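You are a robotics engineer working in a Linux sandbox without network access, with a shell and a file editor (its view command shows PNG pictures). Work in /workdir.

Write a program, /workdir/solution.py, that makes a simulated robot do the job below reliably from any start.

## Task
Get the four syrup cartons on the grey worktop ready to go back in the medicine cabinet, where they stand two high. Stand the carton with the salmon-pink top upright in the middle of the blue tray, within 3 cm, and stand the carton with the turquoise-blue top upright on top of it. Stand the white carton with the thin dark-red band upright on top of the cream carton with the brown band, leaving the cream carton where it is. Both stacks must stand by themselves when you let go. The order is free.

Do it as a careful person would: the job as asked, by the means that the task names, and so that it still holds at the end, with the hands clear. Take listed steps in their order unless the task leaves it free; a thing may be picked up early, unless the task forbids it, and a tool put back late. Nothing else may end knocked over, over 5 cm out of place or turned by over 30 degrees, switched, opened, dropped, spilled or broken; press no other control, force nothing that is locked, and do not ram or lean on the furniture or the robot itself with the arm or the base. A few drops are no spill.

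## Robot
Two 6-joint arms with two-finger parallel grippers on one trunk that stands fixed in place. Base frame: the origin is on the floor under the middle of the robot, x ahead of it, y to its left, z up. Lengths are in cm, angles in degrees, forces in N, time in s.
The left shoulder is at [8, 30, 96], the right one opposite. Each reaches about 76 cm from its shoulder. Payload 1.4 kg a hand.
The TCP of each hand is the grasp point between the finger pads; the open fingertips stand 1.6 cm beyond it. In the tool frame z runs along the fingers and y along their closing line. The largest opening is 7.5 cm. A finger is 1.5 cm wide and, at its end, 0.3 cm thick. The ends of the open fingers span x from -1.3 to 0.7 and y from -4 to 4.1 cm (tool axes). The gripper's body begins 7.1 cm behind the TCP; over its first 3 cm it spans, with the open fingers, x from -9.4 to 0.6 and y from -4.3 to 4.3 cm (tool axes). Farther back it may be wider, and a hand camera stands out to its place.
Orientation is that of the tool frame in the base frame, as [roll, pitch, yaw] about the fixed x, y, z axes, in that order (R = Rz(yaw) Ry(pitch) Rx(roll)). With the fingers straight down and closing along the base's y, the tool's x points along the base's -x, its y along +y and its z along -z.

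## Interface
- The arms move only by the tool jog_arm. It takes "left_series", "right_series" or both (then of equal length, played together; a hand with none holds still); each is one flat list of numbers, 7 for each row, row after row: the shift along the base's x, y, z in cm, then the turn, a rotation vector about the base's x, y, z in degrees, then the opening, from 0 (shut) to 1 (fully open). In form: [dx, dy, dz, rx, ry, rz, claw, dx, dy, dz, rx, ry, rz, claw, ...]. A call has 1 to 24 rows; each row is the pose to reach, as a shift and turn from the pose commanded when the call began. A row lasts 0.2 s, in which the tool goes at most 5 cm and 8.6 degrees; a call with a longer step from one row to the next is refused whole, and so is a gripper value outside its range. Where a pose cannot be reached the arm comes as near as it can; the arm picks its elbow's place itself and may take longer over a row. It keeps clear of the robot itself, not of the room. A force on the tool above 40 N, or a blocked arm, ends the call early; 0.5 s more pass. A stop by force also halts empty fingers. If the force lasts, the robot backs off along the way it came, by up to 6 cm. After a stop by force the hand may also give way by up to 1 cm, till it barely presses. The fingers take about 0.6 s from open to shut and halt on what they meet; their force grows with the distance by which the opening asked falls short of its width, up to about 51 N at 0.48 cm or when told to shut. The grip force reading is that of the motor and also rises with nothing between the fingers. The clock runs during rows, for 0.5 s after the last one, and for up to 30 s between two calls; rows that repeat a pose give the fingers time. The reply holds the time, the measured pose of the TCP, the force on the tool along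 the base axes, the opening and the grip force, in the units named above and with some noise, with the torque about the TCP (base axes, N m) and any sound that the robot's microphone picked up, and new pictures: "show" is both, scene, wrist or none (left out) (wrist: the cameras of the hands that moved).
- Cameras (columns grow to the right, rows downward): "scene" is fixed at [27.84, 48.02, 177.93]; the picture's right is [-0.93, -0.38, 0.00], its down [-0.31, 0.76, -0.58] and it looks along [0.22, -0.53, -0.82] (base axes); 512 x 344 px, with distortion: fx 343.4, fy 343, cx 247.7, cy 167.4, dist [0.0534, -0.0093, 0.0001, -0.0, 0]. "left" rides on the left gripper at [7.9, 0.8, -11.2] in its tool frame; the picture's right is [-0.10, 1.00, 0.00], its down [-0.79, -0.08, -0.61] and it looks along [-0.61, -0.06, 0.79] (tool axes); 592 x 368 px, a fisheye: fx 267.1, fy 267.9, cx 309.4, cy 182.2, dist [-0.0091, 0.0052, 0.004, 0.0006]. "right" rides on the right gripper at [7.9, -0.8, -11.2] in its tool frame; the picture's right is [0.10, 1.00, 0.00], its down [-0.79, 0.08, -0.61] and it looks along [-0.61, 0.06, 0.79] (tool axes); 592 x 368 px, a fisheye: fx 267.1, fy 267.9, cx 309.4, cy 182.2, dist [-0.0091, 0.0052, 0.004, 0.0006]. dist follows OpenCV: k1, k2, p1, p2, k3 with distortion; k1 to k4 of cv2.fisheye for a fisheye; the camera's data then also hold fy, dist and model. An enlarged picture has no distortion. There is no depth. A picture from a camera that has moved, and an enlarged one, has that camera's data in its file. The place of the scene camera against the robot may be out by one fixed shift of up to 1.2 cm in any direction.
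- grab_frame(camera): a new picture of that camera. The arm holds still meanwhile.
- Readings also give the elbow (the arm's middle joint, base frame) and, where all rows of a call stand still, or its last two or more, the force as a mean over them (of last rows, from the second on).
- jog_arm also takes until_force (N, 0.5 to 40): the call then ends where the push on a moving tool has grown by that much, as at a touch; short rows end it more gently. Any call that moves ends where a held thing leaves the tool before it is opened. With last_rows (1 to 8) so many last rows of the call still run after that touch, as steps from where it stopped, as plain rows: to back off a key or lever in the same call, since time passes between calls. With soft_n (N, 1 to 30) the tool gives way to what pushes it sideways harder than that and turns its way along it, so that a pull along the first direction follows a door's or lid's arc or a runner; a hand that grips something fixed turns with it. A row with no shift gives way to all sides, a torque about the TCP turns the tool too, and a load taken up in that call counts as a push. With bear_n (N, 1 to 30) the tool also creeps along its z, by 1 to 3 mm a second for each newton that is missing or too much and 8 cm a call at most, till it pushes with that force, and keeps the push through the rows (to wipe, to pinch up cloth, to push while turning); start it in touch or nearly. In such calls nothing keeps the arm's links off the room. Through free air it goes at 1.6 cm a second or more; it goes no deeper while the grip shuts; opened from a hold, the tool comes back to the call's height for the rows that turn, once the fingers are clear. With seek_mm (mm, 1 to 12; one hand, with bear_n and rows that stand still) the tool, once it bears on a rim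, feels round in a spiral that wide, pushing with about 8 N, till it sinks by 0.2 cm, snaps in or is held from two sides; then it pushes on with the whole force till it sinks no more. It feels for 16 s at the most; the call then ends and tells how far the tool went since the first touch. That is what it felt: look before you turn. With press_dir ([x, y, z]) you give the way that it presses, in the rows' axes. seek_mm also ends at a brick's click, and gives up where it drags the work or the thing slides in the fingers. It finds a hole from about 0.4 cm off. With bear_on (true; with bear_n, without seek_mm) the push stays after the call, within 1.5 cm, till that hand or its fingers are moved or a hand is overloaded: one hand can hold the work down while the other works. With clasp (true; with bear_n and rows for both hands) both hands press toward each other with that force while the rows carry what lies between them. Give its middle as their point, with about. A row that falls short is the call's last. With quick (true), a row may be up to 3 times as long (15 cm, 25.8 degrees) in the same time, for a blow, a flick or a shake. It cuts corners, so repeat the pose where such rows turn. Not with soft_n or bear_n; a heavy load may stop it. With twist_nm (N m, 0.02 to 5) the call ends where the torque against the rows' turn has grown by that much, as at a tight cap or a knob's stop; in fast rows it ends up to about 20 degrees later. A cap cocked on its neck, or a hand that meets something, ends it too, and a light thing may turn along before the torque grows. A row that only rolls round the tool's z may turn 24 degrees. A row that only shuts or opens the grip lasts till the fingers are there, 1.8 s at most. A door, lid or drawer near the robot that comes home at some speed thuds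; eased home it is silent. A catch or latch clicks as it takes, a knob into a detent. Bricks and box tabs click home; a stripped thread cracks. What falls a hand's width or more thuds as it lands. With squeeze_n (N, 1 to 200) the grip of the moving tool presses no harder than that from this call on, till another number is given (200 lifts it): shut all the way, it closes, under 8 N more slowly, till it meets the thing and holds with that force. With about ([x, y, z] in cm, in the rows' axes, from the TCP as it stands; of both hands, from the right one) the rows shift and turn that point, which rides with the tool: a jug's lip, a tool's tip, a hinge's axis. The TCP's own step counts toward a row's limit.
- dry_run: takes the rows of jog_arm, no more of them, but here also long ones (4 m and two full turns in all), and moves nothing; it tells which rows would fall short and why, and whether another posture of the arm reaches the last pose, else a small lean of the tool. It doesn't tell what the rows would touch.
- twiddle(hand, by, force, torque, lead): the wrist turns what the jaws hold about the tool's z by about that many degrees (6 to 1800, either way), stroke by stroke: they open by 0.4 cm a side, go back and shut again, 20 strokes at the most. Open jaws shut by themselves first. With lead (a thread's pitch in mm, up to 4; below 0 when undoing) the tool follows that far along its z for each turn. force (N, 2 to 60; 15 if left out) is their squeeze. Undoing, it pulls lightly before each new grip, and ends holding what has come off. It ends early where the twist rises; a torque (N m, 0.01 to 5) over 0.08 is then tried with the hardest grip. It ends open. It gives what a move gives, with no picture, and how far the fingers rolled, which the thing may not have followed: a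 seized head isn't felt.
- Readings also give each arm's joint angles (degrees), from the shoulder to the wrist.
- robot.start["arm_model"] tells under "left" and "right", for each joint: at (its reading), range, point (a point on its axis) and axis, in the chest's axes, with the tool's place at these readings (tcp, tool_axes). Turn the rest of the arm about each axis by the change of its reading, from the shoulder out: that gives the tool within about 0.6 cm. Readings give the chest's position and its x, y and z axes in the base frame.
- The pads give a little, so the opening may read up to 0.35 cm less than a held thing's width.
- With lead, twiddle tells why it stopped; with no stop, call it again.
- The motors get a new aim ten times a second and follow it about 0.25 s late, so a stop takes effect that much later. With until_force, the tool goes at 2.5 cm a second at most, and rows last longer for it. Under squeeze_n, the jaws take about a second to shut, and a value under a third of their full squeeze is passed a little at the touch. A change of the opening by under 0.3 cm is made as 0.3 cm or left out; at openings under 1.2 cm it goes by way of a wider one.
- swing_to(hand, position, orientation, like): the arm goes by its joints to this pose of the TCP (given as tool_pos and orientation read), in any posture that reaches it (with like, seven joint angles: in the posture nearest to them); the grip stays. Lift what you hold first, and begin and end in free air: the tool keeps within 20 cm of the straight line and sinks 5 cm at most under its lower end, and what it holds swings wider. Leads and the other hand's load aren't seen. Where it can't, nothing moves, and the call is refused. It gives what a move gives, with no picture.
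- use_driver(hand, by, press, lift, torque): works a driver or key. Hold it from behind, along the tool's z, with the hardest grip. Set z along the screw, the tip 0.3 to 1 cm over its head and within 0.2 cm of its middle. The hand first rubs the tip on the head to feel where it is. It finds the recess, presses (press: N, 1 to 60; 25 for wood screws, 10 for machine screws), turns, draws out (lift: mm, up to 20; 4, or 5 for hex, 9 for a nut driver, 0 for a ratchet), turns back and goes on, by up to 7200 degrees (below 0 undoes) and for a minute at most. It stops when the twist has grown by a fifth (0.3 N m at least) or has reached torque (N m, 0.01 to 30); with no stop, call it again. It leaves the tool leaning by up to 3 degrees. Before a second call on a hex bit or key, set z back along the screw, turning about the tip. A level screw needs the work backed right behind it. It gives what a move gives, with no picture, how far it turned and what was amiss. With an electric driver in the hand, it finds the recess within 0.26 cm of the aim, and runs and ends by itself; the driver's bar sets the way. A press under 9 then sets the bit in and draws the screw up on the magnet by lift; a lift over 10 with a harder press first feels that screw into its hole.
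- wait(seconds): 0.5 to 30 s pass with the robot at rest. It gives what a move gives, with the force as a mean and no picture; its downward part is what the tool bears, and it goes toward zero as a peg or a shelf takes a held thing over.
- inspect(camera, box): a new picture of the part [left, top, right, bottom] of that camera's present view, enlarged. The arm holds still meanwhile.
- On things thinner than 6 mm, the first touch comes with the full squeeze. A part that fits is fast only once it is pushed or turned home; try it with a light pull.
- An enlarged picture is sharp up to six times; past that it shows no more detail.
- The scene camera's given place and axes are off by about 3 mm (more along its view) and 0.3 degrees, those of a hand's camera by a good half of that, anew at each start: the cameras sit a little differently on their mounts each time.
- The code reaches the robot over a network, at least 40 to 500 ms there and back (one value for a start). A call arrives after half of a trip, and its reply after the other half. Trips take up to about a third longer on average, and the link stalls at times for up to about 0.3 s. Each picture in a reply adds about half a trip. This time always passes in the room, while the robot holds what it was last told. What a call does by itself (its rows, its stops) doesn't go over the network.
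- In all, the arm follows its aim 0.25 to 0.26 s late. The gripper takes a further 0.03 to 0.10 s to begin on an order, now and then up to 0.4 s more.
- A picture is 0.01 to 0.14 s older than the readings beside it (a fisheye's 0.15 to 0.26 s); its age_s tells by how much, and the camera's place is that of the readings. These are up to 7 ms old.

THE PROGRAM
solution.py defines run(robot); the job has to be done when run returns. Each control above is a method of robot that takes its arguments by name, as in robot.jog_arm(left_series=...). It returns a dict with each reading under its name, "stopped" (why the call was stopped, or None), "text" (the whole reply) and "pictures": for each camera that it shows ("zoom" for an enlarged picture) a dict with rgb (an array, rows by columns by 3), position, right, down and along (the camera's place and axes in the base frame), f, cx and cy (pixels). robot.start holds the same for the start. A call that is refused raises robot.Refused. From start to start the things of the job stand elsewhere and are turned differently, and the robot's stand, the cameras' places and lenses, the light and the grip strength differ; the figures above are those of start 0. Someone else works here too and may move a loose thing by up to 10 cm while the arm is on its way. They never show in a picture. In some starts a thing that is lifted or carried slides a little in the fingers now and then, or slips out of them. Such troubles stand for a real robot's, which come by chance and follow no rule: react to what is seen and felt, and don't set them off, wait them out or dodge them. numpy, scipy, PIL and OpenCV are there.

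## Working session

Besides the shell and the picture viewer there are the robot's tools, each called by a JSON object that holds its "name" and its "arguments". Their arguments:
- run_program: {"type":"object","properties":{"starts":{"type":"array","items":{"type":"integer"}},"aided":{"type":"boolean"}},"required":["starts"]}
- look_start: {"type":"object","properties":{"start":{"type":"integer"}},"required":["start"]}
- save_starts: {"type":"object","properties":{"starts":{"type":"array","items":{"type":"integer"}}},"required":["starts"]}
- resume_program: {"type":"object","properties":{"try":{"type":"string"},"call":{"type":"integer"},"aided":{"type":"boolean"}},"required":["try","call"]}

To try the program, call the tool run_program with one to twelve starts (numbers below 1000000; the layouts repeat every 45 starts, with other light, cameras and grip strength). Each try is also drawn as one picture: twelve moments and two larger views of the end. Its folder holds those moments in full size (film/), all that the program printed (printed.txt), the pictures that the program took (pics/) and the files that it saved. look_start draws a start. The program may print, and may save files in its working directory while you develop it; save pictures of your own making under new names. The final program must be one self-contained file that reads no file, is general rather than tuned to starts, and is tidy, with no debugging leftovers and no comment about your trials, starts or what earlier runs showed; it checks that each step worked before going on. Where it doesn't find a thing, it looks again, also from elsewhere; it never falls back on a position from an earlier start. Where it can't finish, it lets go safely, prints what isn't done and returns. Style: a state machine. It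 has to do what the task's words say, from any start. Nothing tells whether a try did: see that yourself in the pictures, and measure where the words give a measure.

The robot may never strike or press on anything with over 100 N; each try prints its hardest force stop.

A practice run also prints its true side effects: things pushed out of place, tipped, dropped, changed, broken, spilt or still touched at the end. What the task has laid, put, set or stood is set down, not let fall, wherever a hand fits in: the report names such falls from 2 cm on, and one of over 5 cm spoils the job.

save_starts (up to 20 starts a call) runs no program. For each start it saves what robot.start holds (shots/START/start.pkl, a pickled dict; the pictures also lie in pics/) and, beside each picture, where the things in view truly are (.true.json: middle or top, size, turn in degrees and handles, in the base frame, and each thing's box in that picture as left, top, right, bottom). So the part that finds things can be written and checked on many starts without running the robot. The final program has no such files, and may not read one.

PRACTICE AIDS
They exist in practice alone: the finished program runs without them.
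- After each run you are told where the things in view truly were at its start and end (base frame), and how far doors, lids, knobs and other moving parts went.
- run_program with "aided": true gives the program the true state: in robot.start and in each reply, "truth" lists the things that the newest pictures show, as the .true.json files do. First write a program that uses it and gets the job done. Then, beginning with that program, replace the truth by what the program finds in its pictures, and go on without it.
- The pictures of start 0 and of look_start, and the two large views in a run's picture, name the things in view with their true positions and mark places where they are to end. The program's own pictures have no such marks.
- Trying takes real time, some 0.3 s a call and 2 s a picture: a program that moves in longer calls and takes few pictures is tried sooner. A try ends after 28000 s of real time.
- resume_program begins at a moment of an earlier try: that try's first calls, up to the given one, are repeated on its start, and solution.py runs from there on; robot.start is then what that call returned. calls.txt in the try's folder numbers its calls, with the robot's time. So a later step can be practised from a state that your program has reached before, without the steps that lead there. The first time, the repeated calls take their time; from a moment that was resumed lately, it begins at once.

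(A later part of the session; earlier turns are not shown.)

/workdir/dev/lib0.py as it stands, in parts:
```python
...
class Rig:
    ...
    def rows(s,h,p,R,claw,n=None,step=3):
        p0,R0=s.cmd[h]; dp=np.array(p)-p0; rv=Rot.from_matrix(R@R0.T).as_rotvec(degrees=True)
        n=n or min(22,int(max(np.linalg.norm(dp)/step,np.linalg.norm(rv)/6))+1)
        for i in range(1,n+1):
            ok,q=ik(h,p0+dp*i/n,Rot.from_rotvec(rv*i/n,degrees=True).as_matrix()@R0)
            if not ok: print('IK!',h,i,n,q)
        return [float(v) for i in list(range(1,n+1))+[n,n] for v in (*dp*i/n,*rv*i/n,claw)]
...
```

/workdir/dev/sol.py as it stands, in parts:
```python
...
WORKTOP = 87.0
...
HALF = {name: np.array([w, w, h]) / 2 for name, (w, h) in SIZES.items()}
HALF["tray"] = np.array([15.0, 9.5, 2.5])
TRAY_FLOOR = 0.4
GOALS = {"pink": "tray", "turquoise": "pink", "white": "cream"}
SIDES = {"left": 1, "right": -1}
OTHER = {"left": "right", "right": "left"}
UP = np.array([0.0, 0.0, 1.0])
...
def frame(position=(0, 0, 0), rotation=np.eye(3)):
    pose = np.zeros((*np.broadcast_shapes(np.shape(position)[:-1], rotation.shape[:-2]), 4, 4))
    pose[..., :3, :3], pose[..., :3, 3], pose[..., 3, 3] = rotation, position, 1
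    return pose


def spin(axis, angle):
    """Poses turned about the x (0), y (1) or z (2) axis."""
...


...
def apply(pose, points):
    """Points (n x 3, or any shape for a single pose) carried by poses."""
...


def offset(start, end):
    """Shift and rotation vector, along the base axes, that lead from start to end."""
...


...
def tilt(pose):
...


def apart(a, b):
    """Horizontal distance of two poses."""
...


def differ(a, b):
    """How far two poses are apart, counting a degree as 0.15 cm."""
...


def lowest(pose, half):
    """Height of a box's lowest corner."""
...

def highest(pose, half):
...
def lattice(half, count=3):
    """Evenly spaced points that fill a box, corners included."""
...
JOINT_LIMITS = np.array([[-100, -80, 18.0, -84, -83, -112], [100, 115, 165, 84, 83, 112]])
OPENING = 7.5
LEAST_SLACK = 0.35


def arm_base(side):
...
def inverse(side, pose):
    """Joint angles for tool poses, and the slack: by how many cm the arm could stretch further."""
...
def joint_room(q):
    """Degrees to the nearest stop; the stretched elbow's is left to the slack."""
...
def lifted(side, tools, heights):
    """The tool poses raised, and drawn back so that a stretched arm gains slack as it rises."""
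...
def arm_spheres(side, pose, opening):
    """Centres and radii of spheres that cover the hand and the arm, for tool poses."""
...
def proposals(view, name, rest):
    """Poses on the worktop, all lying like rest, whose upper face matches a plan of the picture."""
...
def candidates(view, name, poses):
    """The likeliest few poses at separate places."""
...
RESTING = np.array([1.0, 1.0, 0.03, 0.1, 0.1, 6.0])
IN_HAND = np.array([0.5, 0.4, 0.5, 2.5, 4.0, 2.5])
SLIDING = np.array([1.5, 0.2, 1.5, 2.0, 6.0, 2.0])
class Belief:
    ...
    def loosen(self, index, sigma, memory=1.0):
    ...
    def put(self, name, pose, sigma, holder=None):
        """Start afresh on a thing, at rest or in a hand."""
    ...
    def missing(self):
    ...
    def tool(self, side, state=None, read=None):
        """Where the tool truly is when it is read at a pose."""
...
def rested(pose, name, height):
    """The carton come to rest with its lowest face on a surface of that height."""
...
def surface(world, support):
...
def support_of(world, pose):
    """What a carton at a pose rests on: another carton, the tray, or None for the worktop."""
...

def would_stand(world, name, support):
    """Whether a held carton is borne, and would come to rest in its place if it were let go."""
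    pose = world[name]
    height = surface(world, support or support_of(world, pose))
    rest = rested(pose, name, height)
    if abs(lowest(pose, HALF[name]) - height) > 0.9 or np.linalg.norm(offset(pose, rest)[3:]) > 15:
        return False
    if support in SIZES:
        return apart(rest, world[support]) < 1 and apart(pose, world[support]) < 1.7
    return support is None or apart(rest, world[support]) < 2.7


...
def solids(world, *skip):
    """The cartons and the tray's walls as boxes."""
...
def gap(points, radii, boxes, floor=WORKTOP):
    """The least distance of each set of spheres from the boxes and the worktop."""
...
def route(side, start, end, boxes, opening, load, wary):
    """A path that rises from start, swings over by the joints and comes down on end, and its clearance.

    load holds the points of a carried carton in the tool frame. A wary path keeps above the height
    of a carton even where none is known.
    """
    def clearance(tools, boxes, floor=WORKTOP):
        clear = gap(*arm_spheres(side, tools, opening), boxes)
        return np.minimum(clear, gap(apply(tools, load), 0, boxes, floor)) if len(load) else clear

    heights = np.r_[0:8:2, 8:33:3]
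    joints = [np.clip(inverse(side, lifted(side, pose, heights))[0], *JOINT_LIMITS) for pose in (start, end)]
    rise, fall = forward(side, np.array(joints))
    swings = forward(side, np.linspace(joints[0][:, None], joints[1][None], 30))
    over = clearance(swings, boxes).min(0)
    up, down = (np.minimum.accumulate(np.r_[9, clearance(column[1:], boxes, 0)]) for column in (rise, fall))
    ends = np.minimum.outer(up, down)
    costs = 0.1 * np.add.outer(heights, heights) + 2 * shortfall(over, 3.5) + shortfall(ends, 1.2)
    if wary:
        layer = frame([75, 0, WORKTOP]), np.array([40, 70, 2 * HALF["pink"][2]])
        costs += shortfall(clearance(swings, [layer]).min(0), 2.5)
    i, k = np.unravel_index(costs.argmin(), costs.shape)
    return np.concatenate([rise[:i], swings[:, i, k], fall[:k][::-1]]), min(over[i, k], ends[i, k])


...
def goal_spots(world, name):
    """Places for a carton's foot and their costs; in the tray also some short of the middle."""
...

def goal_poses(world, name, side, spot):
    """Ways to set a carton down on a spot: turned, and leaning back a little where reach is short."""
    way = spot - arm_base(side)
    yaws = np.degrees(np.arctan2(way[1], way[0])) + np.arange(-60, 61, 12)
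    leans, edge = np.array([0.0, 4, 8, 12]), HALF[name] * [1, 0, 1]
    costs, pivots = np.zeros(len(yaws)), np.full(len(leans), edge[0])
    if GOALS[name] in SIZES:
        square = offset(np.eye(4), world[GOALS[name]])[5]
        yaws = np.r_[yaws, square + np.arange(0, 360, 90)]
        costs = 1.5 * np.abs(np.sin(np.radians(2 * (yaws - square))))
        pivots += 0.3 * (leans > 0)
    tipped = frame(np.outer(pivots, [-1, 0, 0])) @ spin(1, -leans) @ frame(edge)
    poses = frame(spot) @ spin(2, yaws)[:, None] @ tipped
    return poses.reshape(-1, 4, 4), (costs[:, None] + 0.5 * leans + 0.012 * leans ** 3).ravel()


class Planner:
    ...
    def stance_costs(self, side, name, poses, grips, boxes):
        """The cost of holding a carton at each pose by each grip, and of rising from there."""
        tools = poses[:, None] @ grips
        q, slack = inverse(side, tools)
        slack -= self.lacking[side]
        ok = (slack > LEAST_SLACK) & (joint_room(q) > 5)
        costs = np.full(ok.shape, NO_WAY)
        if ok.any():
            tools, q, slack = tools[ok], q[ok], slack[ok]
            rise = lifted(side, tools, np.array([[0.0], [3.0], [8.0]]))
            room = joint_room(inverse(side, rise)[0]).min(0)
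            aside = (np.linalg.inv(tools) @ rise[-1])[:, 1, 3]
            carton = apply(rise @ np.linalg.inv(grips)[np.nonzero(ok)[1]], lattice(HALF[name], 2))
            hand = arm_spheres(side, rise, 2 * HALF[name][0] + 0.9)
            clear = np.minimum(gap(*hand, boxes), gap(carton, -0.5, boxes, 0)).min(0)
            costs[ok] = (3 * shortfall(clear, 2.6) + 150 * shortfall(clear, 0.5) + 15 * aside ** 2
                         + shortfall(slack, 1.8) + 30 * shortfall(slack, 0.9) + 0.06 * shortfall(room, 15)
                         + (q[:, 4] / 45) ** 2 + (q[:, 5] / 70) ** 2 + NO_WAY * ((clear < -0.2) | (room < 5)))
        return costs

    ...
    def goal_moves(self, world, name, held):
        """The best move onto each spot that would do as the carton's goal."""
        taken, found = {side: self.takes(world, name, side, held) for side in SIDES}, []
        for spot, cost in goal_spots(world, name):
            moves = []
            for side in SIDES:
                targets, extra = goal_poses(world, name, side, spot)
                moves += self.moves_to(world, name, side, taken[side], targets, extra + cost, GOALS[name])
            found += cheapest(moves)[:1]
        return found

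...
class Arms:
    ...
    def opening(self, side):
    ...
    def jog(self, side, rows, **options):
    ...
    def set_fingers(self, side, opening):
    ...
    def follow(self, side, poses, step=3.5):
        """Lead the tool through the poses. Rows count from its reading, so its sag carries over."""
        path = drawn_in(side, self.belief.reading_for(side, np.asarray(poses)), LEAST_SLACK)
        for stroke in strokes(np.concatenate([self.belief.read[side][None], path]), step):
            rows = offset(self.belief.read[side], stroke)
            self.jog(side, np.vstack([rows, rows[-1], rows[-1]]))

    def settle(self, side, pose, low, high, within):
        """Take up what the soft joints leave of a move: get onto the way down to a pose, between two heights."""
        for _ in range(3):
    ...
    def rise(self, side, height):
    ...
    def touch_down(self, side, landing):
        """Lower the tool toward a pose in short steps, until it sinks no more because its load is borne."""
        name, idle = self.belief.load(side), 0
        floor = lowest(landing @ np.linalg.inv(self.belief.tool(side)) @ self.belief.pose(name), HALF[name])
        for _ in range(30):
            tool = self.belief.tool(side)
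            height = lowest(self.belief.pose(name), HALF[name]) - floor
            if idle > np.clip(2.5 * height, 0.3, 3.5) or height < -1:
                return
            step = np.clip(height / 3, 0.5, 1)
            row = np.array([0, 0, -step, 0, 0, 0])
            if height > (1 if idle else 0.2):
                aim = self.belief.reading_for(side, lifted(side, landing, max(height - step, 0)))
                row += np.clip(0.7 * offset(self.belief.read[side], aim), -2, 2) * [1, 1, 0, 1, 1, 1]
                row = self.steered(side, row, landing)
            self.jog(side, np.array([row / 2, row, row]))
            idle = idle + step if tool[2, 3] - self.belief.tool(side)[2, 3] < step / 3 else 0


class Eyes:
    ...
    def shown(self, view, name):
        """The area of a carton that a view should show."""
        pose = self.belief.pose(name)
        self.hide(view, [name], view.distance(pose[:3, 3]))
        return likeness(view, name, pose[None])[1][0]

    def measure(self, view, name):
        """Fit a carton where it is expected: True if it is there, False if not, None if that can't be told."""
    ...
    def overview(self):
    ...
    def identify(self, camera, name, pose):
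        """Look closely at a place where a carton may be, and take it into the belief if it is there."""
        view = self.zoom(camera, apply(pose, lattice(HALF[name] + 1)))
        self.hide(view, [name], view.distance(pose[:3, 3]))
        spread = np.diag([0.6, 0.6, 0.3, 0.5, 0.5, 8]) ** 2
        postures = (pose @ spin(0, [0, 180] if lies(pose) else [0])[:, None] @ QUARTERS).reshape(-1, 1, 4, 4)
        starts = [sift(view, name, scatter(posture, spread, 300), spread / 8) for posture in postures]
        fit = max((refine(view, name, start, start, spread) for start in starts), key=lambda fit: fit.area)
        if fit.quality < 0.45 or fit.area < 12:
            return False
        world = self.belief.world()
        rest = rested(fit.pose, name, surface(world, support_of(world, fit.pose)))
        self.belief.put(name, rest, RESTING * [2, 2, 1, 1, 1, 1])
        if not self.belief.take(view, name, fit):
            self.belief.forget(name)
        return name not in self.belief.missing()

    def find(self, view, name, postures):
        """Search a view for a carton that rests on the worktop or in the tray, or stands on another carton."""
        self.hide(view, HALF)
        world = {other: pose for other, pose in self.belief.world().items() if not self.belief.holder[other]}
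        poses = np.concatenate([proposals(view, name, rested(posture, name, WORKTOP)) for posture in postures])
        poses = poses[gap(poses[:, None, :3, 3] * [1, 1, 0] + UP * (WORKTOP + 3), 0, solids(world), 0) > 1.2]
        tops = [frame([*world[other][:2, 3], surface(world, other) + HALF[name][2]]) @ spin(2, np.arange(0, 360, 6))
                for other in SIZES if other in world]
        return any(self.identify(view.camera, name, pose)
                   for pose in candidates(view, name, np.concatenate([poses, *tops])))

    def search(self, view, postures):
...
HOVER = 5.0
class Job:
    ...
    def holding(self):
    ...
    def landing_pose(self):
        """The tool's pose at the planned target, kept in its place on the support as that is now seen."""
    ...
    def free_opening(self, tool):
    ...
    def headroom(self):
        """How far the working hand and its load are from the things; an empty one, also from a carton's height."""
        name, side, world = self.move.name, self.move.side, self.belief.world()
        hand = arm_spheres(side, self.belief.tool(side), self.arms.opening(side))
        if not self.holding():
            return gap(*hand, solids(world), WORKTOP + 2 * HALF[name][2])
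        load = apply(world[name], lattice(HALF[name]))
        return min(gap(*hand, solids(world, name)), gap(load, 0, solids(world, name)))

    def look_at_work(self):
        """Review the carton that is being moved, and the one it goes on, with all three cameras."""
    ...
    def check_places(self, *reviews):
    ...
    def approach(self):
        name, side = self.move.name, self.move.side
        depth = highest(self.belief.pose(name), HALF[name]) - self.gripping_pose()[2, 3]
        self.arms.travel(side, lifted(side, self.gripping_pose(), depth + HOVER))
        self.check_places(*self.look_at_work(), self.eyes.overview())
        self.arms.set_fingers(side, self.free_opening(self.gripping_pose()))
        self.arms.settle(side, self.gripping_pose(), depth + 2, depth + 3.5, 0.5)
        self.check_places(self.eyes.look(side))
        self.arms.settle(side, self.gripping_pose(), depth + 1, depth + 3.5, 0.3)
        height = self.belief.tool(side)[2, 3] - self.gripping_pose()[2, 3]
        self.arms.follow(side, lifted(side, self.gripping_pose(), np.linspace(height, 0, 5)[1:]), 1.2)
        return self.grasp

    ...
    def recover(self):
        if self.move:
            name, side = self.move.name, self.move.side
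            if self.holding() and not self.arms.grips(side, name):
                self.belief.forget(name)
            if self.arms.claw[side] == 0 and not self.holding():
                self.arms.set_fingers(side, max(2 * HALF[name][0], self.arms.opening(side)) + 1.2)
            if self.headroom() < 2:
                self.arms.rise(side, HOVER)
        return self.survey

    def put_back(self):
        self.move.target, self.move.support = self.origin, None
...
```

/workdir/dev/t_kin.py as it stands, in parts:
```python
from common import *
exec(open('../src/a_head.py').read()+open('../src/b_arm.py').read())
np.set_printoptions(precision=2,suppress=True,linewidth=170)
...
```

```bash
cd /workdir && python - <<'E'
def sub(p,*pairs):
    s=open(p).read()
    for a,b in pairs:
        assert s.count(a)==1,(p,a,s.count(a))
        s=s.replace(a,b)
    open(p,'w').write(s)
sub('src/d_belief.py',("IN_HAND = ","ROCKING = np.array([0.3, 0.3, 0.05, 2.5, 2.5, 1.0])\nIN_HAND = "))
sub('src/e_plan.py',
('''def would_stand(world, name, support):
    """Whether a held carton is borne, and would come to rest in its place if it were let go."""
    pose = world[name]
    height = surface(world, support or support_of(world, pose))
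    rest = rested(pose, name, height)
    if abs(lowest(pose, HALF[name]) - height) > 0.9 or np.linalg.norm(offset(pose, rest)[3:]) > 15:
        return False
    if support in SIZES:
        return apart(rest, world[support]) < 1 and apart(pose, world[support]) < 1.7
    return support is None or apart(rest, world[support]) < 2.7
''','''def at_rest(world, name):
    """Where a carton comes to rest on what is under it."""
    return rested(world[name], name, surface(world, support_of(world, world[name])))


def drop(world, name):
    """How far a carton would fall if it were let go."""
    return lowest(world[name], HALF[name]) - lowest(at_rest(world, name), HALF[name])


def would_stand(world, name, support):
    """Whether a held carton is borne, and would come to rest in its place if it were let go."""
    pose, rest = world[name], at_rest(world, name)
    if abs(drop(world, name)) > 0.9 or np.linalg.norm(offset(pose, rest)[3:]) > 15:
        return False
    if support in SIZES:
        top = world[support] @ frame(HALF[support] * UP)
        return apart(rest, top) < 1 and apart(pose, top) < 1.7 and tilt(top) < 7
    return support is None or apart(rest, world[support]) < 2.7
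'''),
("    joints = [np.clip(inverse(side, lifted(side, pose, heights))[0], *JOINT_LIMITS) for pose in (start, end)]\n",
 "    limits = JOINT_LIMITS + [[LEAST_ROOM], [-LEAST_ROOM]]\n    joints = [np.clip(inverse(side, lifted(side, pose, heights))[0], *limits) for pose in (start, end)]\n"),
("costs = 0.1 * np.add.outer(heights, heights) + 2","costs = np.add.outer(*[0.1 * heights + 0.003 * heights ** 2] * 2) + 2"),
("(joint_room(q) > 5)","(joint_room(q) > LEAST_ROOM)"),
("NO_WAY * ((clear < -0.2) | (room < 5)))","NO_WAY * ((clear < -0.2) | (room < LEAST_ROOM)))"),
('''def goal_poses(''','''def hurdle_cost(world, name, spot):
    """The cost of lifting a carton over the others that stand near its way to a spot."""
    way = frame(np.linspace(world[name][:3, 3], spot, 20))
    heights = [highest(world[other], HALF[other]) - WORKTOP for other in SIZES
               if other not in (name, GOALS[name]) and apart(way, world[other]).min() < 9]
    return 0.02 * max(heights, default=0) ** 2


def goal_poses('''),
('''        for spot, cost in goal_spots(world, name):
            moves = []
''','''        for spot, cost in goal_spots(world, name):
            moves, cost = [], cost + hurdle_cost(world, name, spot)
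'''))
sub('src/b_arm.py',("LEAST_SLACK = 0.35\n","LEAST_SLACK = 0.35\nLEAST_ROOM = 5.0\n"))
sub('src/f_rig.py',
('''            self.jog(side, np.vstack([rows, rows[-1], rows[-1]]))
''','''            self.jog(side, np.vstack([rows, rows[-1], rows[-1]]))
            if differ(self.belief.read[side], stroke[-1]) > 4.5:
                return
'''),
('''        """Lower the tool toward a pose in short steps, until it sinks no more because its load is borne."""''',
 '''        """Lower the tool toward a pose in short steps, until it sinks no more, as when its load is borne."""'''),
("            if idle > np.clip(2.5 * height, 0.3, 3.5) or height < -1:\n","            if idle > (3.5 if height > 0.8 else 0) or height < -0.6:\n"),
("            if height > (1 if idle else 0.2):\n","            if height > 0.2:\n"),
('''        world = self.belief.world()
        rest = rested(fit.pose, name, surface(world, support_of(world, fit.pose)))
        self.belief.put(name, rest, RESTING * [2, 2, 1, 1, 1, 1])
''','''        self.belief.put(name, at_rest({**self.belief.world(), name: fit.pose}, name), RESTING * [2, 2, 1, 1, 1, 1])
'''),
('''        poses = np.concatenate([proposals(view, name, rested(posture, name, WORKTOP)) for posture in postures])
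        poses = poses[gap(poses[:, None, :3, 3] * [1, 1, 0] + UP * (WORKTOP + 3), 0, solids(world), 0) > 1.2]
        tops = [frame([*world[other][:2, 3], surface(world, other) + HALF[name][2]]) @ spin(2, np.arange(0, 360, 6))
                for other in SIZES if other in world]
        return any(self.identify(view.camera, name, pose)
                   for pose in candidates(view, name, np.concatenate([poses, *tops])))
''','''        low = [proposals(view, name, rested(posture, name, WORKTOP)) for posture in postures]
        high = [frame([*world[other][:2, 3], surface(world, other) + HALF[name][2]]) @ spin(2, np.arange(0, 360, 6))
                for other in SIZES if other in world]
        poses = np.concatenate(low + high)
        feet = np.c_[poses[:, :2, 3], lowest(poses, HALF[name]) + 3]
        free = gap(feet[:, None], 0, solids(world), 0) > 1.2
        return any(self.identify(view.camera, name, pose) for pose in candidates(view, name, poses[free]))
'''))
sub('src/g_job.py',
('''        """How far the working hand and its load are from the things; an empty one, also from a carton's height."""
        name, side, world = self.move.name, self.move.side, self.belief.world()
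        hand = arm_spheres(side, self.belief.tool(side), self.arms.opening(side))
        if not self.holding():
            return gap(*hand, solids(world), WORKTOP + 2 * HALF[name][2])
        load = apply(world[name], lattice(HALF[name]))
        return min(gap(*hand, solids(world, name)), gap(load, 0, solids(world, name)))
''','''        """How far the working hand, or its load, is from the things and from the height of a carton."""
        name, side, world = self.move.name, self.move.side, self.belief.world()
        if self.holding():
            return gap(apply(world[name], lattice(HALF[name])), 0, solids(world, name), CARTON_TOP)
        return gap(*arm_spheres(side, self.belief.tool(side), self.arms.opening(side)), solids(world), CARTON_TOP)

    def let_rest(self, *names):
        """Expect those of the named cartons that are known to have come to rest."""
        for name in names:
            if name in SIZES and name not in self.belief.missing():
                self.belief.put(name, at_rest(self.belief.world(), name), RESTING * 0.7)
'''),
('''        name, side = self.move.name, self.move.side
        self.arms.settle(side, self.landing_pose(), HOVER - 2, HOVER + 1, 0.5)
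        self.arms.touch_down(side, self.landing_pose())
        self.belief.loosen(self.belief.part[name], IN_HAND / 2)
        self.check_places(*self.look_at_work(), self.eyes.overview())
        if not would_stand(self.belief.world(), name, self.move.support):
''','''        name, side, support = self.move.name, self.move.side, self.move.support
        self.arms.settle(side, self.landing_pose(), HOVER - 2, HOVER + 1, 0.5)
        for _ in range(4):
            self.arms.touch_down(side, self.landing_pose())
            self.belief.loosen(self.belief.part[name], IN_HAND / 2)
            if support in SIZES:
                self.belief.loosen(self.belief.part[support], ROCKING)
            self.check_places(*self.look_at_work(), self.eyes.overview())
            if drop(self.belief.world(), name) < 0.3:
                break
        if not would_stand(self.belief.world(), name, support):
'''),
('''        world = self.belief.world()
        self.arms.set_fingers(side, self.free_opening(self.belief.tool(side)))
        rest = rested(world[name], name, surface(world, support_of(world, world[name])))
        self.belief.put(name, rest, RESTING * 0.7)
''','''        pose = self.belief.pose(name)
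        self.arms.set_fingers(side, self.free_opening(self.belief.tool(side)))
        self.belief.put(name, pose, RESTING)
        self.let_rest(self.move.support, name)
'''),
('''                self.arms.rise(side, HOVER)
        return self.survey
''','''                self.arms.rise(side, HOVER)
            self.let_rest(self.move.support)
        return self.survey
'''))
sub('src/a_head.py',("TRAY_FLOOR = 0.4\n","TRAY_FLOOR = 0.4\nCARTON_TOP = WORKTOP + 2 * HALF[\"pink\"][2]\n"))
sub('src/e_plan.py',("np.array([40, 70, 2 * HALF[\"pink\"][2]])","np.array([40, 70, CARTON_TOP - WORKTOP])"))
E
cd dev && python build.py hooks.py && cat t_plan.py | head -30; awk 'length>120' sol.py | head
```

```text
1803 lines
from t_search import *
def show(m,W):
    t=m.target@m.grip; return f"{m.name[:2]} {m.side[0]} c{m.cost:.0f} p{np.degrees(np.arctan2(-m.grip[2,2],-m.grip[2,0])):.0f} s{np.hypot(*m.grip[:2,3]):.1f} b{HALF[m.name][2]-m.grip[2,3]:.1f} l{tilt(m.target):.0f} k{inverse(m.side,t)[1]:.1f}"+(f" o{apart(rested(m.target,m.name,0),W['tray']):.1f}" if m.support=='tray' else '')+('' if m.support else f' STOP{m.target[:2,3].round()}')
if __name__=='__main__':
  for s in eval(sys.argv[1]):
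    W=truth_world(load(s)[1]); t0=time.time(); d=float(sys.argv[2])
    ms=Planner(known_worktop(W),dict.fromkeys(SIDES,d)).plan(W,None) or []
    print(s,f'{sum(m.cost for m in ms):.0f}',' | '.join(show(m,W) for m in ms if m.name!='white' or m.cost>3),f'{time.time()-t0:.0f}s',flush=True)
```

```bash
cd /workdir/dev && (python t_plan.py "range(0,23)" 0.1 > /tmp/p1.txt & python t_plan.py "range(23,45)" 0.1 > /tmp/p2.txt; wait); cat /tmp/p1.txt /tmp/p2.txt | cut -c1-200
```

```text
0 49 pi r c25 p15 s1.7 b2.5 l4 k1.1 o1.8 | tu r c24 p9 s1.2 b1.5 l8 k1.2 3s
1 39 pi r c17 p11 s0.6 b1.5 l4 k1.5 o1.8 | tu r c22 p11 s1.2 b1.5 l8 k0.9 3s
2 40 pi r c16 p11 s0.6 b1.5 l4 k1.3 o1.8 | tu r c22 p11 s1.2 b1.5 l8 k0.8 5s
3 12 pi l c1 p42 s0.0 b4.5 l0 k1.8 o0.0 | tu r c10 p15 s0.6 b2.5 l4 k1.1 9s
4 39 pi r c20 p20 s1.7 b3.5 l4 k1.1 o1.8 | tu r c18 p11 s0.6 b1.5 l8 k1.2 3s
5 22 pi r c9 p15 s0.6 b2.5 l0 k1.5 o1.8 | tu r c13 p11 s0.6 b1.5 l4 k0.9 3s
6 27 pi r c16 p20 s0.0 b1.5 l4 k1.1 o1.0 | tu r c11 p11 s0.6 b1.5 l4 k1.0 5s
7 10 pi r c4 p25 s0.0 b4.5 l0 k1.4 o1.0 | tu r c6 p20 s0.0 b3.5 l4 k1.1 5s
8 20 pi r c19 p32 s1.2 b2.5 l0 k3.9 o0.0 | tu r c1 p25 s0.0 b4.5 l0 k1.7 4s
9 30 pi r c15 p15 s1.2 b2.5 l0 k1.0 o1.8 | tu r c15 p9 s1.2 b1.5 l4 k1.0 4s
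10 7 pi l c1 p20 s0.0 b3.5 l0 k3.5 o0.0 | tu r c3 p20 s0.0 b3.5 l0 k1.6 6s
11 42 pi l c13 p15 s1.2 b2.5 l0 k1.1 o1.8 | tu r c14 p42 s0.0 b4.5 l0 k1.7 STOP[49. 16.] | tu l c15 p9 s1.2 b1.5 l4 k1.1 66s
12 60 pi r c23 p42 s0.0 b1.5 l0 k2.9 STOP[62. -9.] | pi l c14 p15 s0.6 b2.5 l4 k1.2 o1.8 | tu l c21 p11 s1.2 b1.5 l8 k1.3 33s
13 21 pi r c15 p20 s0.6 b3.5 l0 k3.0 o0.0 | tu r c5 p20 s0.6 b3.5 l4 k1.4 4s
14 11 pi r c9 p25 s0.6 b3.5 l0 k5.5 o0.0 | tu r c1 p25 s0.0 b4.5 l0 k1.1 4s
15 48 pi r c24 p15 s1.7 b2.5 l4 k1.1 o1.8 | tu r c23 p9 s1.2 b1.5 l8 k1.2 3s
16 19 pi r c15 p25 s0.0 b1.5 l0 k2.1 o0.0 | tu r c4 p20 s0.6 b3.5 l0 k1.0 7s
17 11 pi r c3 p20 s0.0 b3.5 l0 k1.4 o1.0 | tu r c7 p15 s0.0 b2.5 l4 k1.1 6s
18 32 pi r c13 p15 s0.6 b2.5 l4 k1.5 o1.8 | tu r c18 p11 s0.6 b1.5 l8 k1.0 3s
19 17 pi r c5 p15 s0.0 b2.5 l0 k1.3 o1.0 | tu r c12 p11 s0.6 b1.5 l4 k1.3 5s
20 16 pi r c8 p32 s0.6 b3.5 l0 k1.4 o1.0 | tu r c7 p20 s0.0 b3.5 l0 k2.1 6s
21 26 pi r c18 p25 s1.7 b4.5 l0 k1.8 o1.8 | tu r c8 p20 s0.6 b3.5 l4 k0.9 4s
22 15 pi r c6 p20 s0.6 b3.5 l0 k1.3 o1.0 | tu r c9 p15 s0.6 b2.5 l4 k1.0 4s
23 18 wh r c3 p25 s0.0 b4.5 l0 k5.8 | pi r c4 p20 s0.6 b3.5 l0 k0.9 o1.0 | tu r c11 p15 s1.2 b2.5 l4 k1.2 5s
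24 31 pi r c20 p7 s0.0 b1.5 l0 k1.0 o1.8 | tu r c10 p20 s0.6 b3.5 l4 k0.9 4s
25 29 pi r c12 p15 s0.0 b2.5 l4 k1.3 o1.0 | tu r c16 p9 s1.2 b1.5 l4 k0.9 3s
26 19 pi r c10 p20 s0.6 b3.5 l0 k1.4 o1.8 | tu r c8 p15 s0.6 b2.5 l4 k1.1 6s
27 1 pi l c0 p32 s0.0 b4.5 l0 k4.8 o0.0 | tu l c0 p25 s0.0 b4.5 l0 k3.0 4s
28 53 pi l c19 p42 s0.0 b1.5 l0 k16.4 STOP[44.  6.] | pi r c11 p20 s0.6 b3.5 l4 k1.0 o1.8 | tu r c23 p15 s0.6 b2.5 l8 k0.8 40s
29 7 pi r c4 p42 s0.0 b4.5 l0 k1.2 o1.0 | tu r c2 p25 s0.0 b4.5 l0 k3.3 4s
30 38 pi l c15 p15 s0.6 b2.5 l4 k0.9 o1.8 | tu l c20 p11 s1.2 b1.5 l8 k1.1 4s
31 27 pi r c16 p25 s1.2 b4.5 l4 k1.9 o1.8 | tu r c10 p15 s1.2 b2.5 l4 k1.3 4s
32 21 pi l c2 p20 s0.0 b3.5 l0 k1.8 o0.0 | tu r c2 p25 s0.0 b4.5 l0 k2.0 | wh r c17 p42 s0.0 b2.5 l0 k3.9 8s
33 53 pi r c18 p55 s0.0 b2.5 l0 k14.1 STOP[ 45. -14.] | pi r c16 p15 s0.6 b2.5 l4 k1.2 o1.8 | tu r c20 p11 s1.2 b1.5 l8 k1.3 25s
34 23 pi r c14 p25 s1.2 b2.5 l0 k1.0 o1.8 | tu r c7 p15 s0.0 b2.5 l4 k1.3 4s
35 35 pi r c22 p20 s1.7 b3.5 l0 k1.9 o1.0 | tu r c12 p11 s0.6 b1.5 l4 k1.4 4s
36 10 pi r c4 p25 s0.6 b4.5 l0 k2.7 o0.0 | tu r c5 p20 s0.0 b3.5 l4 k1.7 8s
37 25 pi r c11 p20 s0.6 b3.5 l4 k1.3 o1.8 | tu r c13 p11 s1.2 b1.5 l4 k1.3 3s
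38 19 pi r c12 p25 s0.6 b3.5 l0 k1.3 o1.0 | tu l c6 p20 s0.0 b3.5 l4 k1.4 6s
39 17 pi r c7 p20 s0.6 b3.5 l0 k1.4 o1.8 | tu r c8 p15 s0.6 b2.5 l4 k1.1 4s
40 5 pi r c1 p42 s0.0 b4.5 l0 k1.7 o0.0 | tu r c2 p25 s0.0 b4.5 l0 k3.8 3s
41 54 tu r c14 p42 s0.0 b4.5 l0 k1.9 STOP[ 70. -31.] | pi r c20 p11 s1.2 b1.5 l4 k0.8 o1.8 | tu r c19 p11 s0.6 b1.5 l8 k1.0 42s
42 21 pi r c10 p20 s1.2 b3.5 l4 k1.5 o1.0 | tu r c11 p15 s0.6 b2.5 l4 k0.9 5s
43 44 pi r c25 p15 s0.6 b1.5 l4 k0.8 o1.8 | tu r c19 p11 s0.6 b1.5 l8 k1.0 4s
44 43 tu r c21 p42 s1.2 b4.5 l0 k2.7 STOP[ 70. -23.] | pi r c14 p25 s1.2 b4.5 l4 k1.5 o1.8 | tu r c8 p15 s0.0 b2.5 l4 k1.5 23s
```

{"name": "run_program", "arguments": {"starts": [196,200,202,203,204,205,206,207,208,209,210,211], "aided": true}}

```text
start 196: the program ran to its end; ended at 261 s after 159 calls; force stops 0; side effects: none; picture: runs/025_start196/film.png
truly, at the start (base frame, cm): vitamin C syrup carton middle [47.5, -6.4, 92.7], turned -86.0 degrees; blue stock tray top [71.4, -8.0, 87.3], turned 180.0 degrees; multivitamin carton middle [47.8, -14.3, 92.5], turned -15.0 degrees; allergy syrup carton middle [49.8, 15.0, 92.3], turned 105.0 degrees; cough syrup carton middle [45.2, 1.4, 92.3], turned 32.0 degrees; top supply chest drawer middle [54.2, -5.0, 74.4], slid to 0.0 (shut 0.0, open 44.5); second supply chest drawer middle [54.2, -5.0, 60.9], slid to 0.0 (shut 0.0, open 44.5)
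truly, at the end (base frame, cm): vitamin C syrup carton middle [71.9, -7.8, 93.1], turned -161.0 degrees; blue stock tray top [71.4, -8.0, 87.3], turned 180.0 degrees; multivitamin carton middle [71.9, -7.9, 104.3], turned 19.0 degrees; allergy syrup carton middle [45.3, 1.3, 103.0], turned 122.0 degrees; cough syrup carton middle [45.2, 1.4, 92.3], turned 32.0 degrees
truly, parts that move: top supply chest drawer slides from 0 (shut) to 445 (open) mm: 0 at the start, 0 to 0 on the way, 0 at the end; second supply chest drawer slides from 0 (shut) to 445 (open) mm: 0 at the start, 0 to 0 on the way, 0 at the end
Both stacks stand.

start 200: the program ran to its end; ended at 197 s after 143 calls; force stops 0; side effects: none; picture: runs/025_start200/film.png
truly, at the start (base frame, cm): vitamin C syrup carton middle [44.9, -13.2, 92.7], turned -146.0 degrees; blue stock tray top [71.3, -12.5, 87.3], turned 176.0 degrees; multivitamin carton middle [55.1, -17.2, 92.5], turned -109.0 degrees; allergy syrup carton middle [62.8, 11.6, 92.3], turned -101.0 degrees; cough syrup carton middle [53.6, -10.3, 92.3], turned -2.0 degrees; blue stock tray middle [71.3, -12.5, 89.5], turned 176.0 degrees; top supply chest drawer middle [64.2, -5.0, 74.4], slid to 0.0 (shut 0.0, open 44.5); second supply chest drawer middle [64.2, -5.0, 60.9], slid to 0.0 (shut 0.0, open 44.5)
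truly, at the end (base frame, cm): vitamin C syrup carton middle [70.7, -13.1, 93.1], turned -141.0 degrees; blue stock tray top [71.4, -12.5, 87.3], turned 175.0 degrees; multivitamin carton middle [71.0, -13.1, 104.3], turned -153.0 degrees; allergy syrup carton middle [53.4, -10.3, 103.0], turned -106.0 degrees; cough syrup carton middle [53.6, -10.3, 92.3], turned -2.0 degrees
truly, parts that move: top supply chest drawer slides from 0 (shut) to 445 (open) mm: 0 at the start, 0 to 0 on the way, 0 at the end; second supply chest drawer slides from 0 (shut) to 445 (open) mm: 0 at the start, 0 to 0 on the way, 0 at the end
Both stacks stand.

start 202: the program ran to its end; ended at 202 s after 143 calls; force stops 0; side effects: none; picture: runs/025_start202/film.png
truly, at the start (base frame, cm): vitamin C syrup carton middle [57.9, -7.7, 92.7], turned 43.0 degrees; blue stock tray top [76.4, -8.3, 87.3], turned 3.0 degrees; multivitamin carton middle [53.9, -26.1, 92.5], turned -61.0 degrees; allergy syrup carton middle [56.7, 10.9, 92.3], turned -126.0 degrees; cough syrup carton middle [48.2, -2.6, 92.3], turned -31.0 degrees; top supply chest drawer middle [59.2, -10.0, 74.4], slid to 0.0 (shut 0.0, open 44.5); second supply chest drawer middle [59.2, -10.0, 60.9], slid to 0.0 (shut 0.0, open 44.5)
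truly, at the end (base frame, cm): vitamin C syrup carton middle [75.9, -8.2, 93.1], turned 17.0 degrees; blue stock tray top [76.4, -8.3, 87.3], turned 3.0 degrees; multivitamin carton middle [75.5, -8.2, 104.3], turned -73.0 degrees; allergy syrup carton middle [48.4, -2.7, 103.0], turned -122.0 degrees; cough syrup carton middle [48.2, -2.6, 92.3], turned -32.0 degrees
truly, parts that move: top supply chest drawer slides from 0 (shut) to 445 (open) mm: 0 at the start, 0 to 0 on the way, 0 at the end; second supply chest drawer slides from 0 (shut) to 445 (open) mm: 0 at the start, 0 to 0 on the way, 0 at the end
Both stacks stand.

start 203: the program ran to its end; ended at 251 s after 162 calls; force stops 0; side effects: none; picture: runs/025_start203/film.png
truly, at the start (base frame, cm): vitamin C syrup carton middle [52.1, -26.0, 92.7], turned 175.0 degrees; blue stock tray top [80.0, -27.6, 87.3], turned -166.0 degrees; multivitamin carton middle [59.7, -36.4, 92.5], turned -65.0 degrees; allergy syrup carton middle [53.9, 9.7, 92.3], turned 172.0 degrees; cough syrup carton middle [62.9, -14.1, 92.3], turned 165.0 degrees; top supply chest drawer middle [69.2, -10.0, 74.4], slid to 0.0 (shut 0.0, open 44.5); blue stock tray middle [80.0, -27.6, 89.5], turned -166.0 degrees
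truly, at the end (base frame, cm): vitamin C syrup carton middle [79.5, -27.7, 93.1], turned -178.0 degrees; blue stock tray top [80.0, -27.6, 87.3], turned -166.0 degrees; multivitamin carton middle [79.3, -27.7, 104.3], turned -88.0 degrees; allergy syrup carton middle [63.1, -14.1, 103.0], turned 74.0 degrees; cough syrup carton middle [62.9, -14.1, 92.3], turned 165.0 degrees
truly, parts that move: top supply chest drawer slides from 0 (shut) to 445 (open) mm: 0 at the start, 0 to 0 on the way, 0 at the end; second supply chest drawer slides from 0 (shut) to 445 (open) mm: 0 at the start, 0 to 0 on the way, 0 at the end
Setback: the right arm stopped: stopped in row 5 (right hand): the held thing left the tool; the commanded pose is now the measured one.
Both stacks stand.

start 204: the program ran to its end; ended at 197 s after 143 calls; force stops 0; side effects: none; picture: runs/025_start204/film.png
truly, at the start (base frame, cm): vitamin C syrup carton middle [67.0, -21.0, 92.7], turned -151.0 degrees; blue stock tray top [72.4, 0.5, 87.3], turned 170.0 degrees; multivitamin carton middle [51.1, -26.1, 92.5], turned -20.0 degrees; allergy syrup carton middle [53.0, 15.4, 92.3], turned -4.0 degrees; cough syrup carton middle [56.7, -3.7, 92.3], turned -84.0 degrees; blue stock tray middle [72.4, 0.5, 89.5], turned 170.0 degrees
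truly, at the end (base frame, cm): vitamin C syrup carton middle [71.2, -0.1, 93.1], turned 168.0 degrees; blue stock tray top [72.4, 0.5, 87.3], turned 170.0 degrees; multivitamin carton middle [71.0, -0.1, 104.3], turned 24.0 degrees; allergy syrup carton middle [57.0, -4.0, 103.0], turned -9.0 degrees; cough syrup carton middle [56.7, -3.7, 92.3], turned -84.0 degrees
truly, parts that move: top supply chest drawer slides from 0 (shut) to 445 (open) mm: 0 at the start, 0 to 0 on the way, 0 at the end; second supply chest drawer slides from 0 (shut) to 445 (open) mm: 0 at the start, 0 to 0 on the way, 0 at the end
Both stacks stand.

start 205: the program ran to its end; ended at 194 s after 137 calls; force stops 0; side effects: none; picture: runs/025_start205/film.png
truly, at the start (base frame, cm): vitamin C syrup carton middle [43.6, -17.5, 92.7], turned 166.0 degrees; blue stock tray top [77.2, -3.8, 87.3], turned -173.0 degrees; multivitamin carton middle [63.5, -25.6, 92.5], turned 76.0 degrees; allergy syrup carton middle [68.3, 19.5, 92.3], turned -165.0 degrees; cough syrup carton middle [53.3, -10.5, 92.3], turned 35.0 degrees; top supply chest drawer middle [54.2, -5.0, 74.4], slid to 0.0 (shut 0.0, open 44.5); second supply chest drawer middle [54.2, -5.0, 60.9], slid to 0.0 (shut 0.0, open 44.5)
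truly, at the end (base frame, cm): vitamin C syrup carton middle [76.7, -4.0, 93.1], turned -160.0 degrees; blue stock tray top [77.2, -3.8, 87.3], turned -173.0 degrees; multivitamin carton middle [76.5, -4.0, 104.3], turned 110.0 degrees; allergy syrup carton middle [53.5, -10.4, 103.0], turned 125.0 degrees; cough syrup carton middle [53.3, -10.5, 92.3], turned 35.0 degrees
truly, parts that move: top supply chest drawer slides from 0 (shut) to 445 (open) mm: 0 at the start, 0 to 0 on the way, 0 at the end; second supply chest drawer slides from 0 (shut) to 445 (open) mm: 0 at the start, 0 to 0 on the way, 0 at the end
Both stacks stand.

start 206: the program ran to its end; ended at 182 s after 138 calls; force stops 0; side effects: none; picture: runs/025_start206/film.png
truly, at the start (base frame, cm): vitamin C syrup carton middle [48.9, -17.1, 92.7], turned 150.0 degrees; blue stock tray top [73.7, 0.5, 87.3], turned 32.0 degrees; multivitamin carton middle [52.6, -32.8, 92.5], turned 108.0 degrees; allergy syrup carton middle [44.4, 6.5, 92.3], turned 126.0 degrees; cough syrup carton middle [48.4, -7.0, 92.3], turned 90.0 degrees; top supply chest drawer middle [64.2, -5.0, 74.4], slid to 0.0 (shut 0.0, open 44.5); second supply chest drawer middle [64.2, -5.0, 60.9], slid to 0.0 (shut 0.0, open 44.5); blue stock tray middle [73.7, 0.5, 89.5], turned 32.0 degrees
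truly, at the end (base frame, cm): vitamin C syrup carton middle [72.2, 0.4, 93.1], turned 115.0 degrees; blue stock tray top [73.7, 0.5, 87.3], turned 31.0 degrees; multivitamin carton middle [72.0, 0.3, 104.3], turned 115.0 degrees; allergy syrup carton middle [48.6, -6.9, 103.0], turned 90.0 degrees; cough syrup carton middle [48.4, -7.0, 92.3], turned 90.0 degrees
truly, parts that move: top supply chest drawer slides from 0 (shut) to 445 (open) mm: 0 at the start, 0 to 0 on the way, 0 at the end; second supply chest drawer slides from 0 (shut) to 445 (open) mm: 0 at the start, 0 to 0 on the way, 0 at the end
Both stacks stand.

start 207: the program ran to its end; ended at 348 s after 247 calls; force stops 0; side effects: none; picture: runs/025_start207/film.png
truly, at the start (base frame, cm): vitamin C syrup carton middle [46.1, -8.0, 92.7], turned 152.0 degrees; blue stock tray top [65.5, 5.1, 87.3], turned 173.0 degrees; multivitamin carton middle [45.4, -20.1, 92.5], turned -143.0 degrees; allergy syrup carton middle [46.0, 17.4, 92.3], turned -134.0 degrees; cough syrup carton middle [44.5, 4.5, 92.3], turned -92.0 degrees; blue stock tray middle [65.5, 5.1, 89.5], turned 173.0 degrees; top supply chest drawer middle [64.2, -5.0, 74.4], slid to 0.0 (shut 0.0, open 44.5); second supply chest drawer middle [64.2, -5.0, 60.9], slid to 0.0 (shut 0.0, open 44.5)
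truly, at the end (base frame, cm): vitamin C syrup carton middle [65.8, 4.9, 93.1], turned 158.0 degrees; blue stock tray top [65.5, 5.1, 87.3], turned 173.0 degrees; multivitamin carton middle [66.0, 4.8, 104.3], turned 158.0 degrees; allergy syrup carton middle [45.0, 4.5, 103.0], turned -93.0 degrees; cough syrup carton middle [44.5, 4.5, 92.3], turned -92.0 degrees
truly, parts that move: top supply chest drawer slides from 0 (shut) to 445 (open) mm: 0 at the start, 0 to 0 on the way, 0 at the end; second supply chest drawer slides from 0 (shut) to 445 (open) mm: 0 at the start, 0 to 0 on the way, 0 at the end
Setback: the left arm stopped: stopped in row 10 (left hand): the held thing left the tool; the commanded pose is now the measured one.
Both stacks stand.

start 208: the program ran to its end; ended at 321 s after 181 calls; force stops 0; side effects: none; picture: runs/025_start208/film.png
truly, at the start (base frame, cm): vitamin C syrup carton middle [54.7, -7.3, 92.7], turned 57.0 degrees; blue stock tray top [79.1, -7.7, 87.3], turned -150.0 degrees; multivitamin carton middle [51.9, -15.9, 92.5], turned -7.0 degrees; allergy syrup carton middle [47.2, 21.9, 92.3], turned 119.0 degrees; cough syrup carton middle [44.4, -8.0, 92.3], turned -136.0 degrees; top supply chest drawer middle [64.2, -5.0, 74.4], slid to 0.0 (shut 0.0, open 44.5); second supply chest drawer middle [64.2, -5.0, 60.9], slid to 0.0 (shut 0.0, open 44.5)
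truly, at the end (base frame, cm): vitamin C syrup carton middle [77.3, -8.2, 93.1], turned 17.0 degrees; blue stock tray top [79.1, -7.7, 87.3], turned -150.0 degrees; multivitamin carton middle [76.9, -8.0, 104.3], turned -73.0 degrees; allergy syrup carton middle [44.7, -8.0, 103.0], turned 134.0 degrees; cough syrup carton middle [44.4, -8.0, 92.3], turned -136.0 degrees
truly, parts that move: top supply chest drawer slides from 0 (shut) to 445 (open) mm: 0 at the start, 0 to 0 on the way, 0 at the end; second supply chest drawer slides from 0 (shut) to 445 (open) mm: 0 at the start, 0 to 0 on the way, 0 at the end
Both stacks stand.

start 209: the program ran to its end; ended at 203 s after 136 calls; force stops 0; side effects: none; picture: runs/025_start209/film.png
truly, at the start (base frame, cm): vitamin C syrup carton middle [39.8, -18.2, 92.7], turned 104.0 degrees; blue stock tray top [70.8, -22.9, 87.3], turned 91.0 degrees; multivitamin carton middle [42.4, -32.3, 92.5], turned -42.0 degrees; allergy syrup carton middle [41.6, -7.1, 92.3], turned 69.0 degrees; cough syrup carton middle [47.3, -19.6, 92.3], turned -91.0 degrees; top supply chest drawer middle [59.2, -10.0, 74.4], slid to 0.0 (shut 0.0, open 44.5); blue stock tray middle [70.8, -22.9, 89.5], turned 91.0 degrees
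truly, at the end (base frame, cm): vitamin C syrup carton middle [70.5, -23.1, 93.1], turned 96.0 degrees; blue stock tray top [71.0, -22.9, 87.3], turned 91.0 degrees; multivitamin carton middle [70.9, -23.4, 104.3], turned 6.0 degrees; allergy syrup carton middle [47.8, -19.6, 103.0], turned -1.0 degrees; cough syrup carton middle [47.3, -19.6, 92.3], turned -91.0 degrees
truly, parts that move: top supply chest drawer slides from 0 (shut) to 445 (open) mm: 0 at the start, 0 to 0 on the way, 0 at the end; second supply chest drawer slides from 0 (shut) to 445 (open) mm: 0 at the start, 0 to 0 on the way, 0 at the end
Both stacks stand.

start 210: the program ran to its end; ended at 411 s after 246 calls; force stops 0; side effects: none; picture: runs/025_start210/film.png
truly, at the start (base frame, cm): vitamin C syrup carton middle [50.7, -2.3, 92.7], turned -5.0 degrees; blue stock tray top [79.9, 6.2, 87.3], turned 154.0 degrees; multivitamin carton middle [53.1, -13.9, 92.5], turned 37.0 degrees; allergy syrup carton middle [52.9, 19.7, 92.3], turned 155.0 degrees; cough syrup carton middle [44.7, 12.8, 92.3], turned -33.0 degrees; top supply chest drawer middle [64.2, -5.0, 74.4], slid to 0.0 (shut 0.0, open 44.5); second supply chest drawer middle [64.2, -5.0, 60.9], slid to 0.0 (shut 0.0, open 44.5)
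truly, at the end (base frame, cm): vitamin C syrup carton middle [78.1, 6.7, 93.1], turned -18.0 degrees; blue stock tray top [79.9, 6.2, 87.3], turned 154.0 degrees; multivitamin carton middle [77.9, 6.9, 104.3], turned 72.0 degrees; allergy syrup carton middle [44.8, 13.0, 103.0], turned -123.0 degrees; cough syrup carton middle [44.7, 12.8, 92.3], turned -33.0 degrees
truly, parts that move: top supply chest drawer slides from 0 (shut) to 445 (open) mm: 0 at the start, 0 to 0 on the way, 0 at the end; second supply chest drawer slides from 0 (shut) to 445 (open) mm: 0 at the start, 0 to 0 on the way, 0 at the end
Setback: the left arm stopped: stopped in row 7 (left hand): the held thing left the tool; the commanded pose is now the measured one.
Both stacks stand.

start 211: the program ran to its end; ended at 211 s after 145 calls; force stops 0; side effects: none; picture: runs/025_start211/film.png
truly, at the start (base frame, cm): vitamin C syrup carton middle [57.8, -35.6, 92.7], turned -158.0 degrees; blue stock tray top [77.3, -7.5, 87.3], turned -69.0 degrees; multivitamin carton middle [62.2, -45.9, 92.5], turned -84.0 degrees; allergy syrup carton middle [45.3, -2.7, 92.3], turned 19.0 degrees; cough syrup carton middle [41.4, -11.1, 92.3], turned -25.0 degrees; top supply chest drawer middle [59.2, -20.0, 74.4], slid to 0.0 (shut 0.0, open 44.5); second supply chest drawer middle [59.2, -20.0, 60.9], slid to 0.0 (shut 0.0, open 44.5)
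truly, at the end (base frame, cm): vitamin C syrup carton middle [75.7, -7.9, 93.1], turned -162.0 degrees; blue stock tray top [77.3, -7.5, 87.3], turned -69.0 degrees; multivitamin carton middle [75.6, -8.0, 104.3], turned -73.0 degrees; allergy syrup carton middle [41.3, -11.3, 103.0], turned 64.0 degrees; cough syrup carton middle [41.4, -11.1, 92.3], turned -26.0 degrees
truly, parts that move: top supply chest drawer slides from 0 (shut) to 445 (open) mm: 0 at the start, 0 to 0 on the way, 0 at the end; second supply chest drawer slides from 0 (shut) to 445 (open) mm: 0 at the start, 0 to 0 on the way, 0 at the end
Both stacks stand.
```

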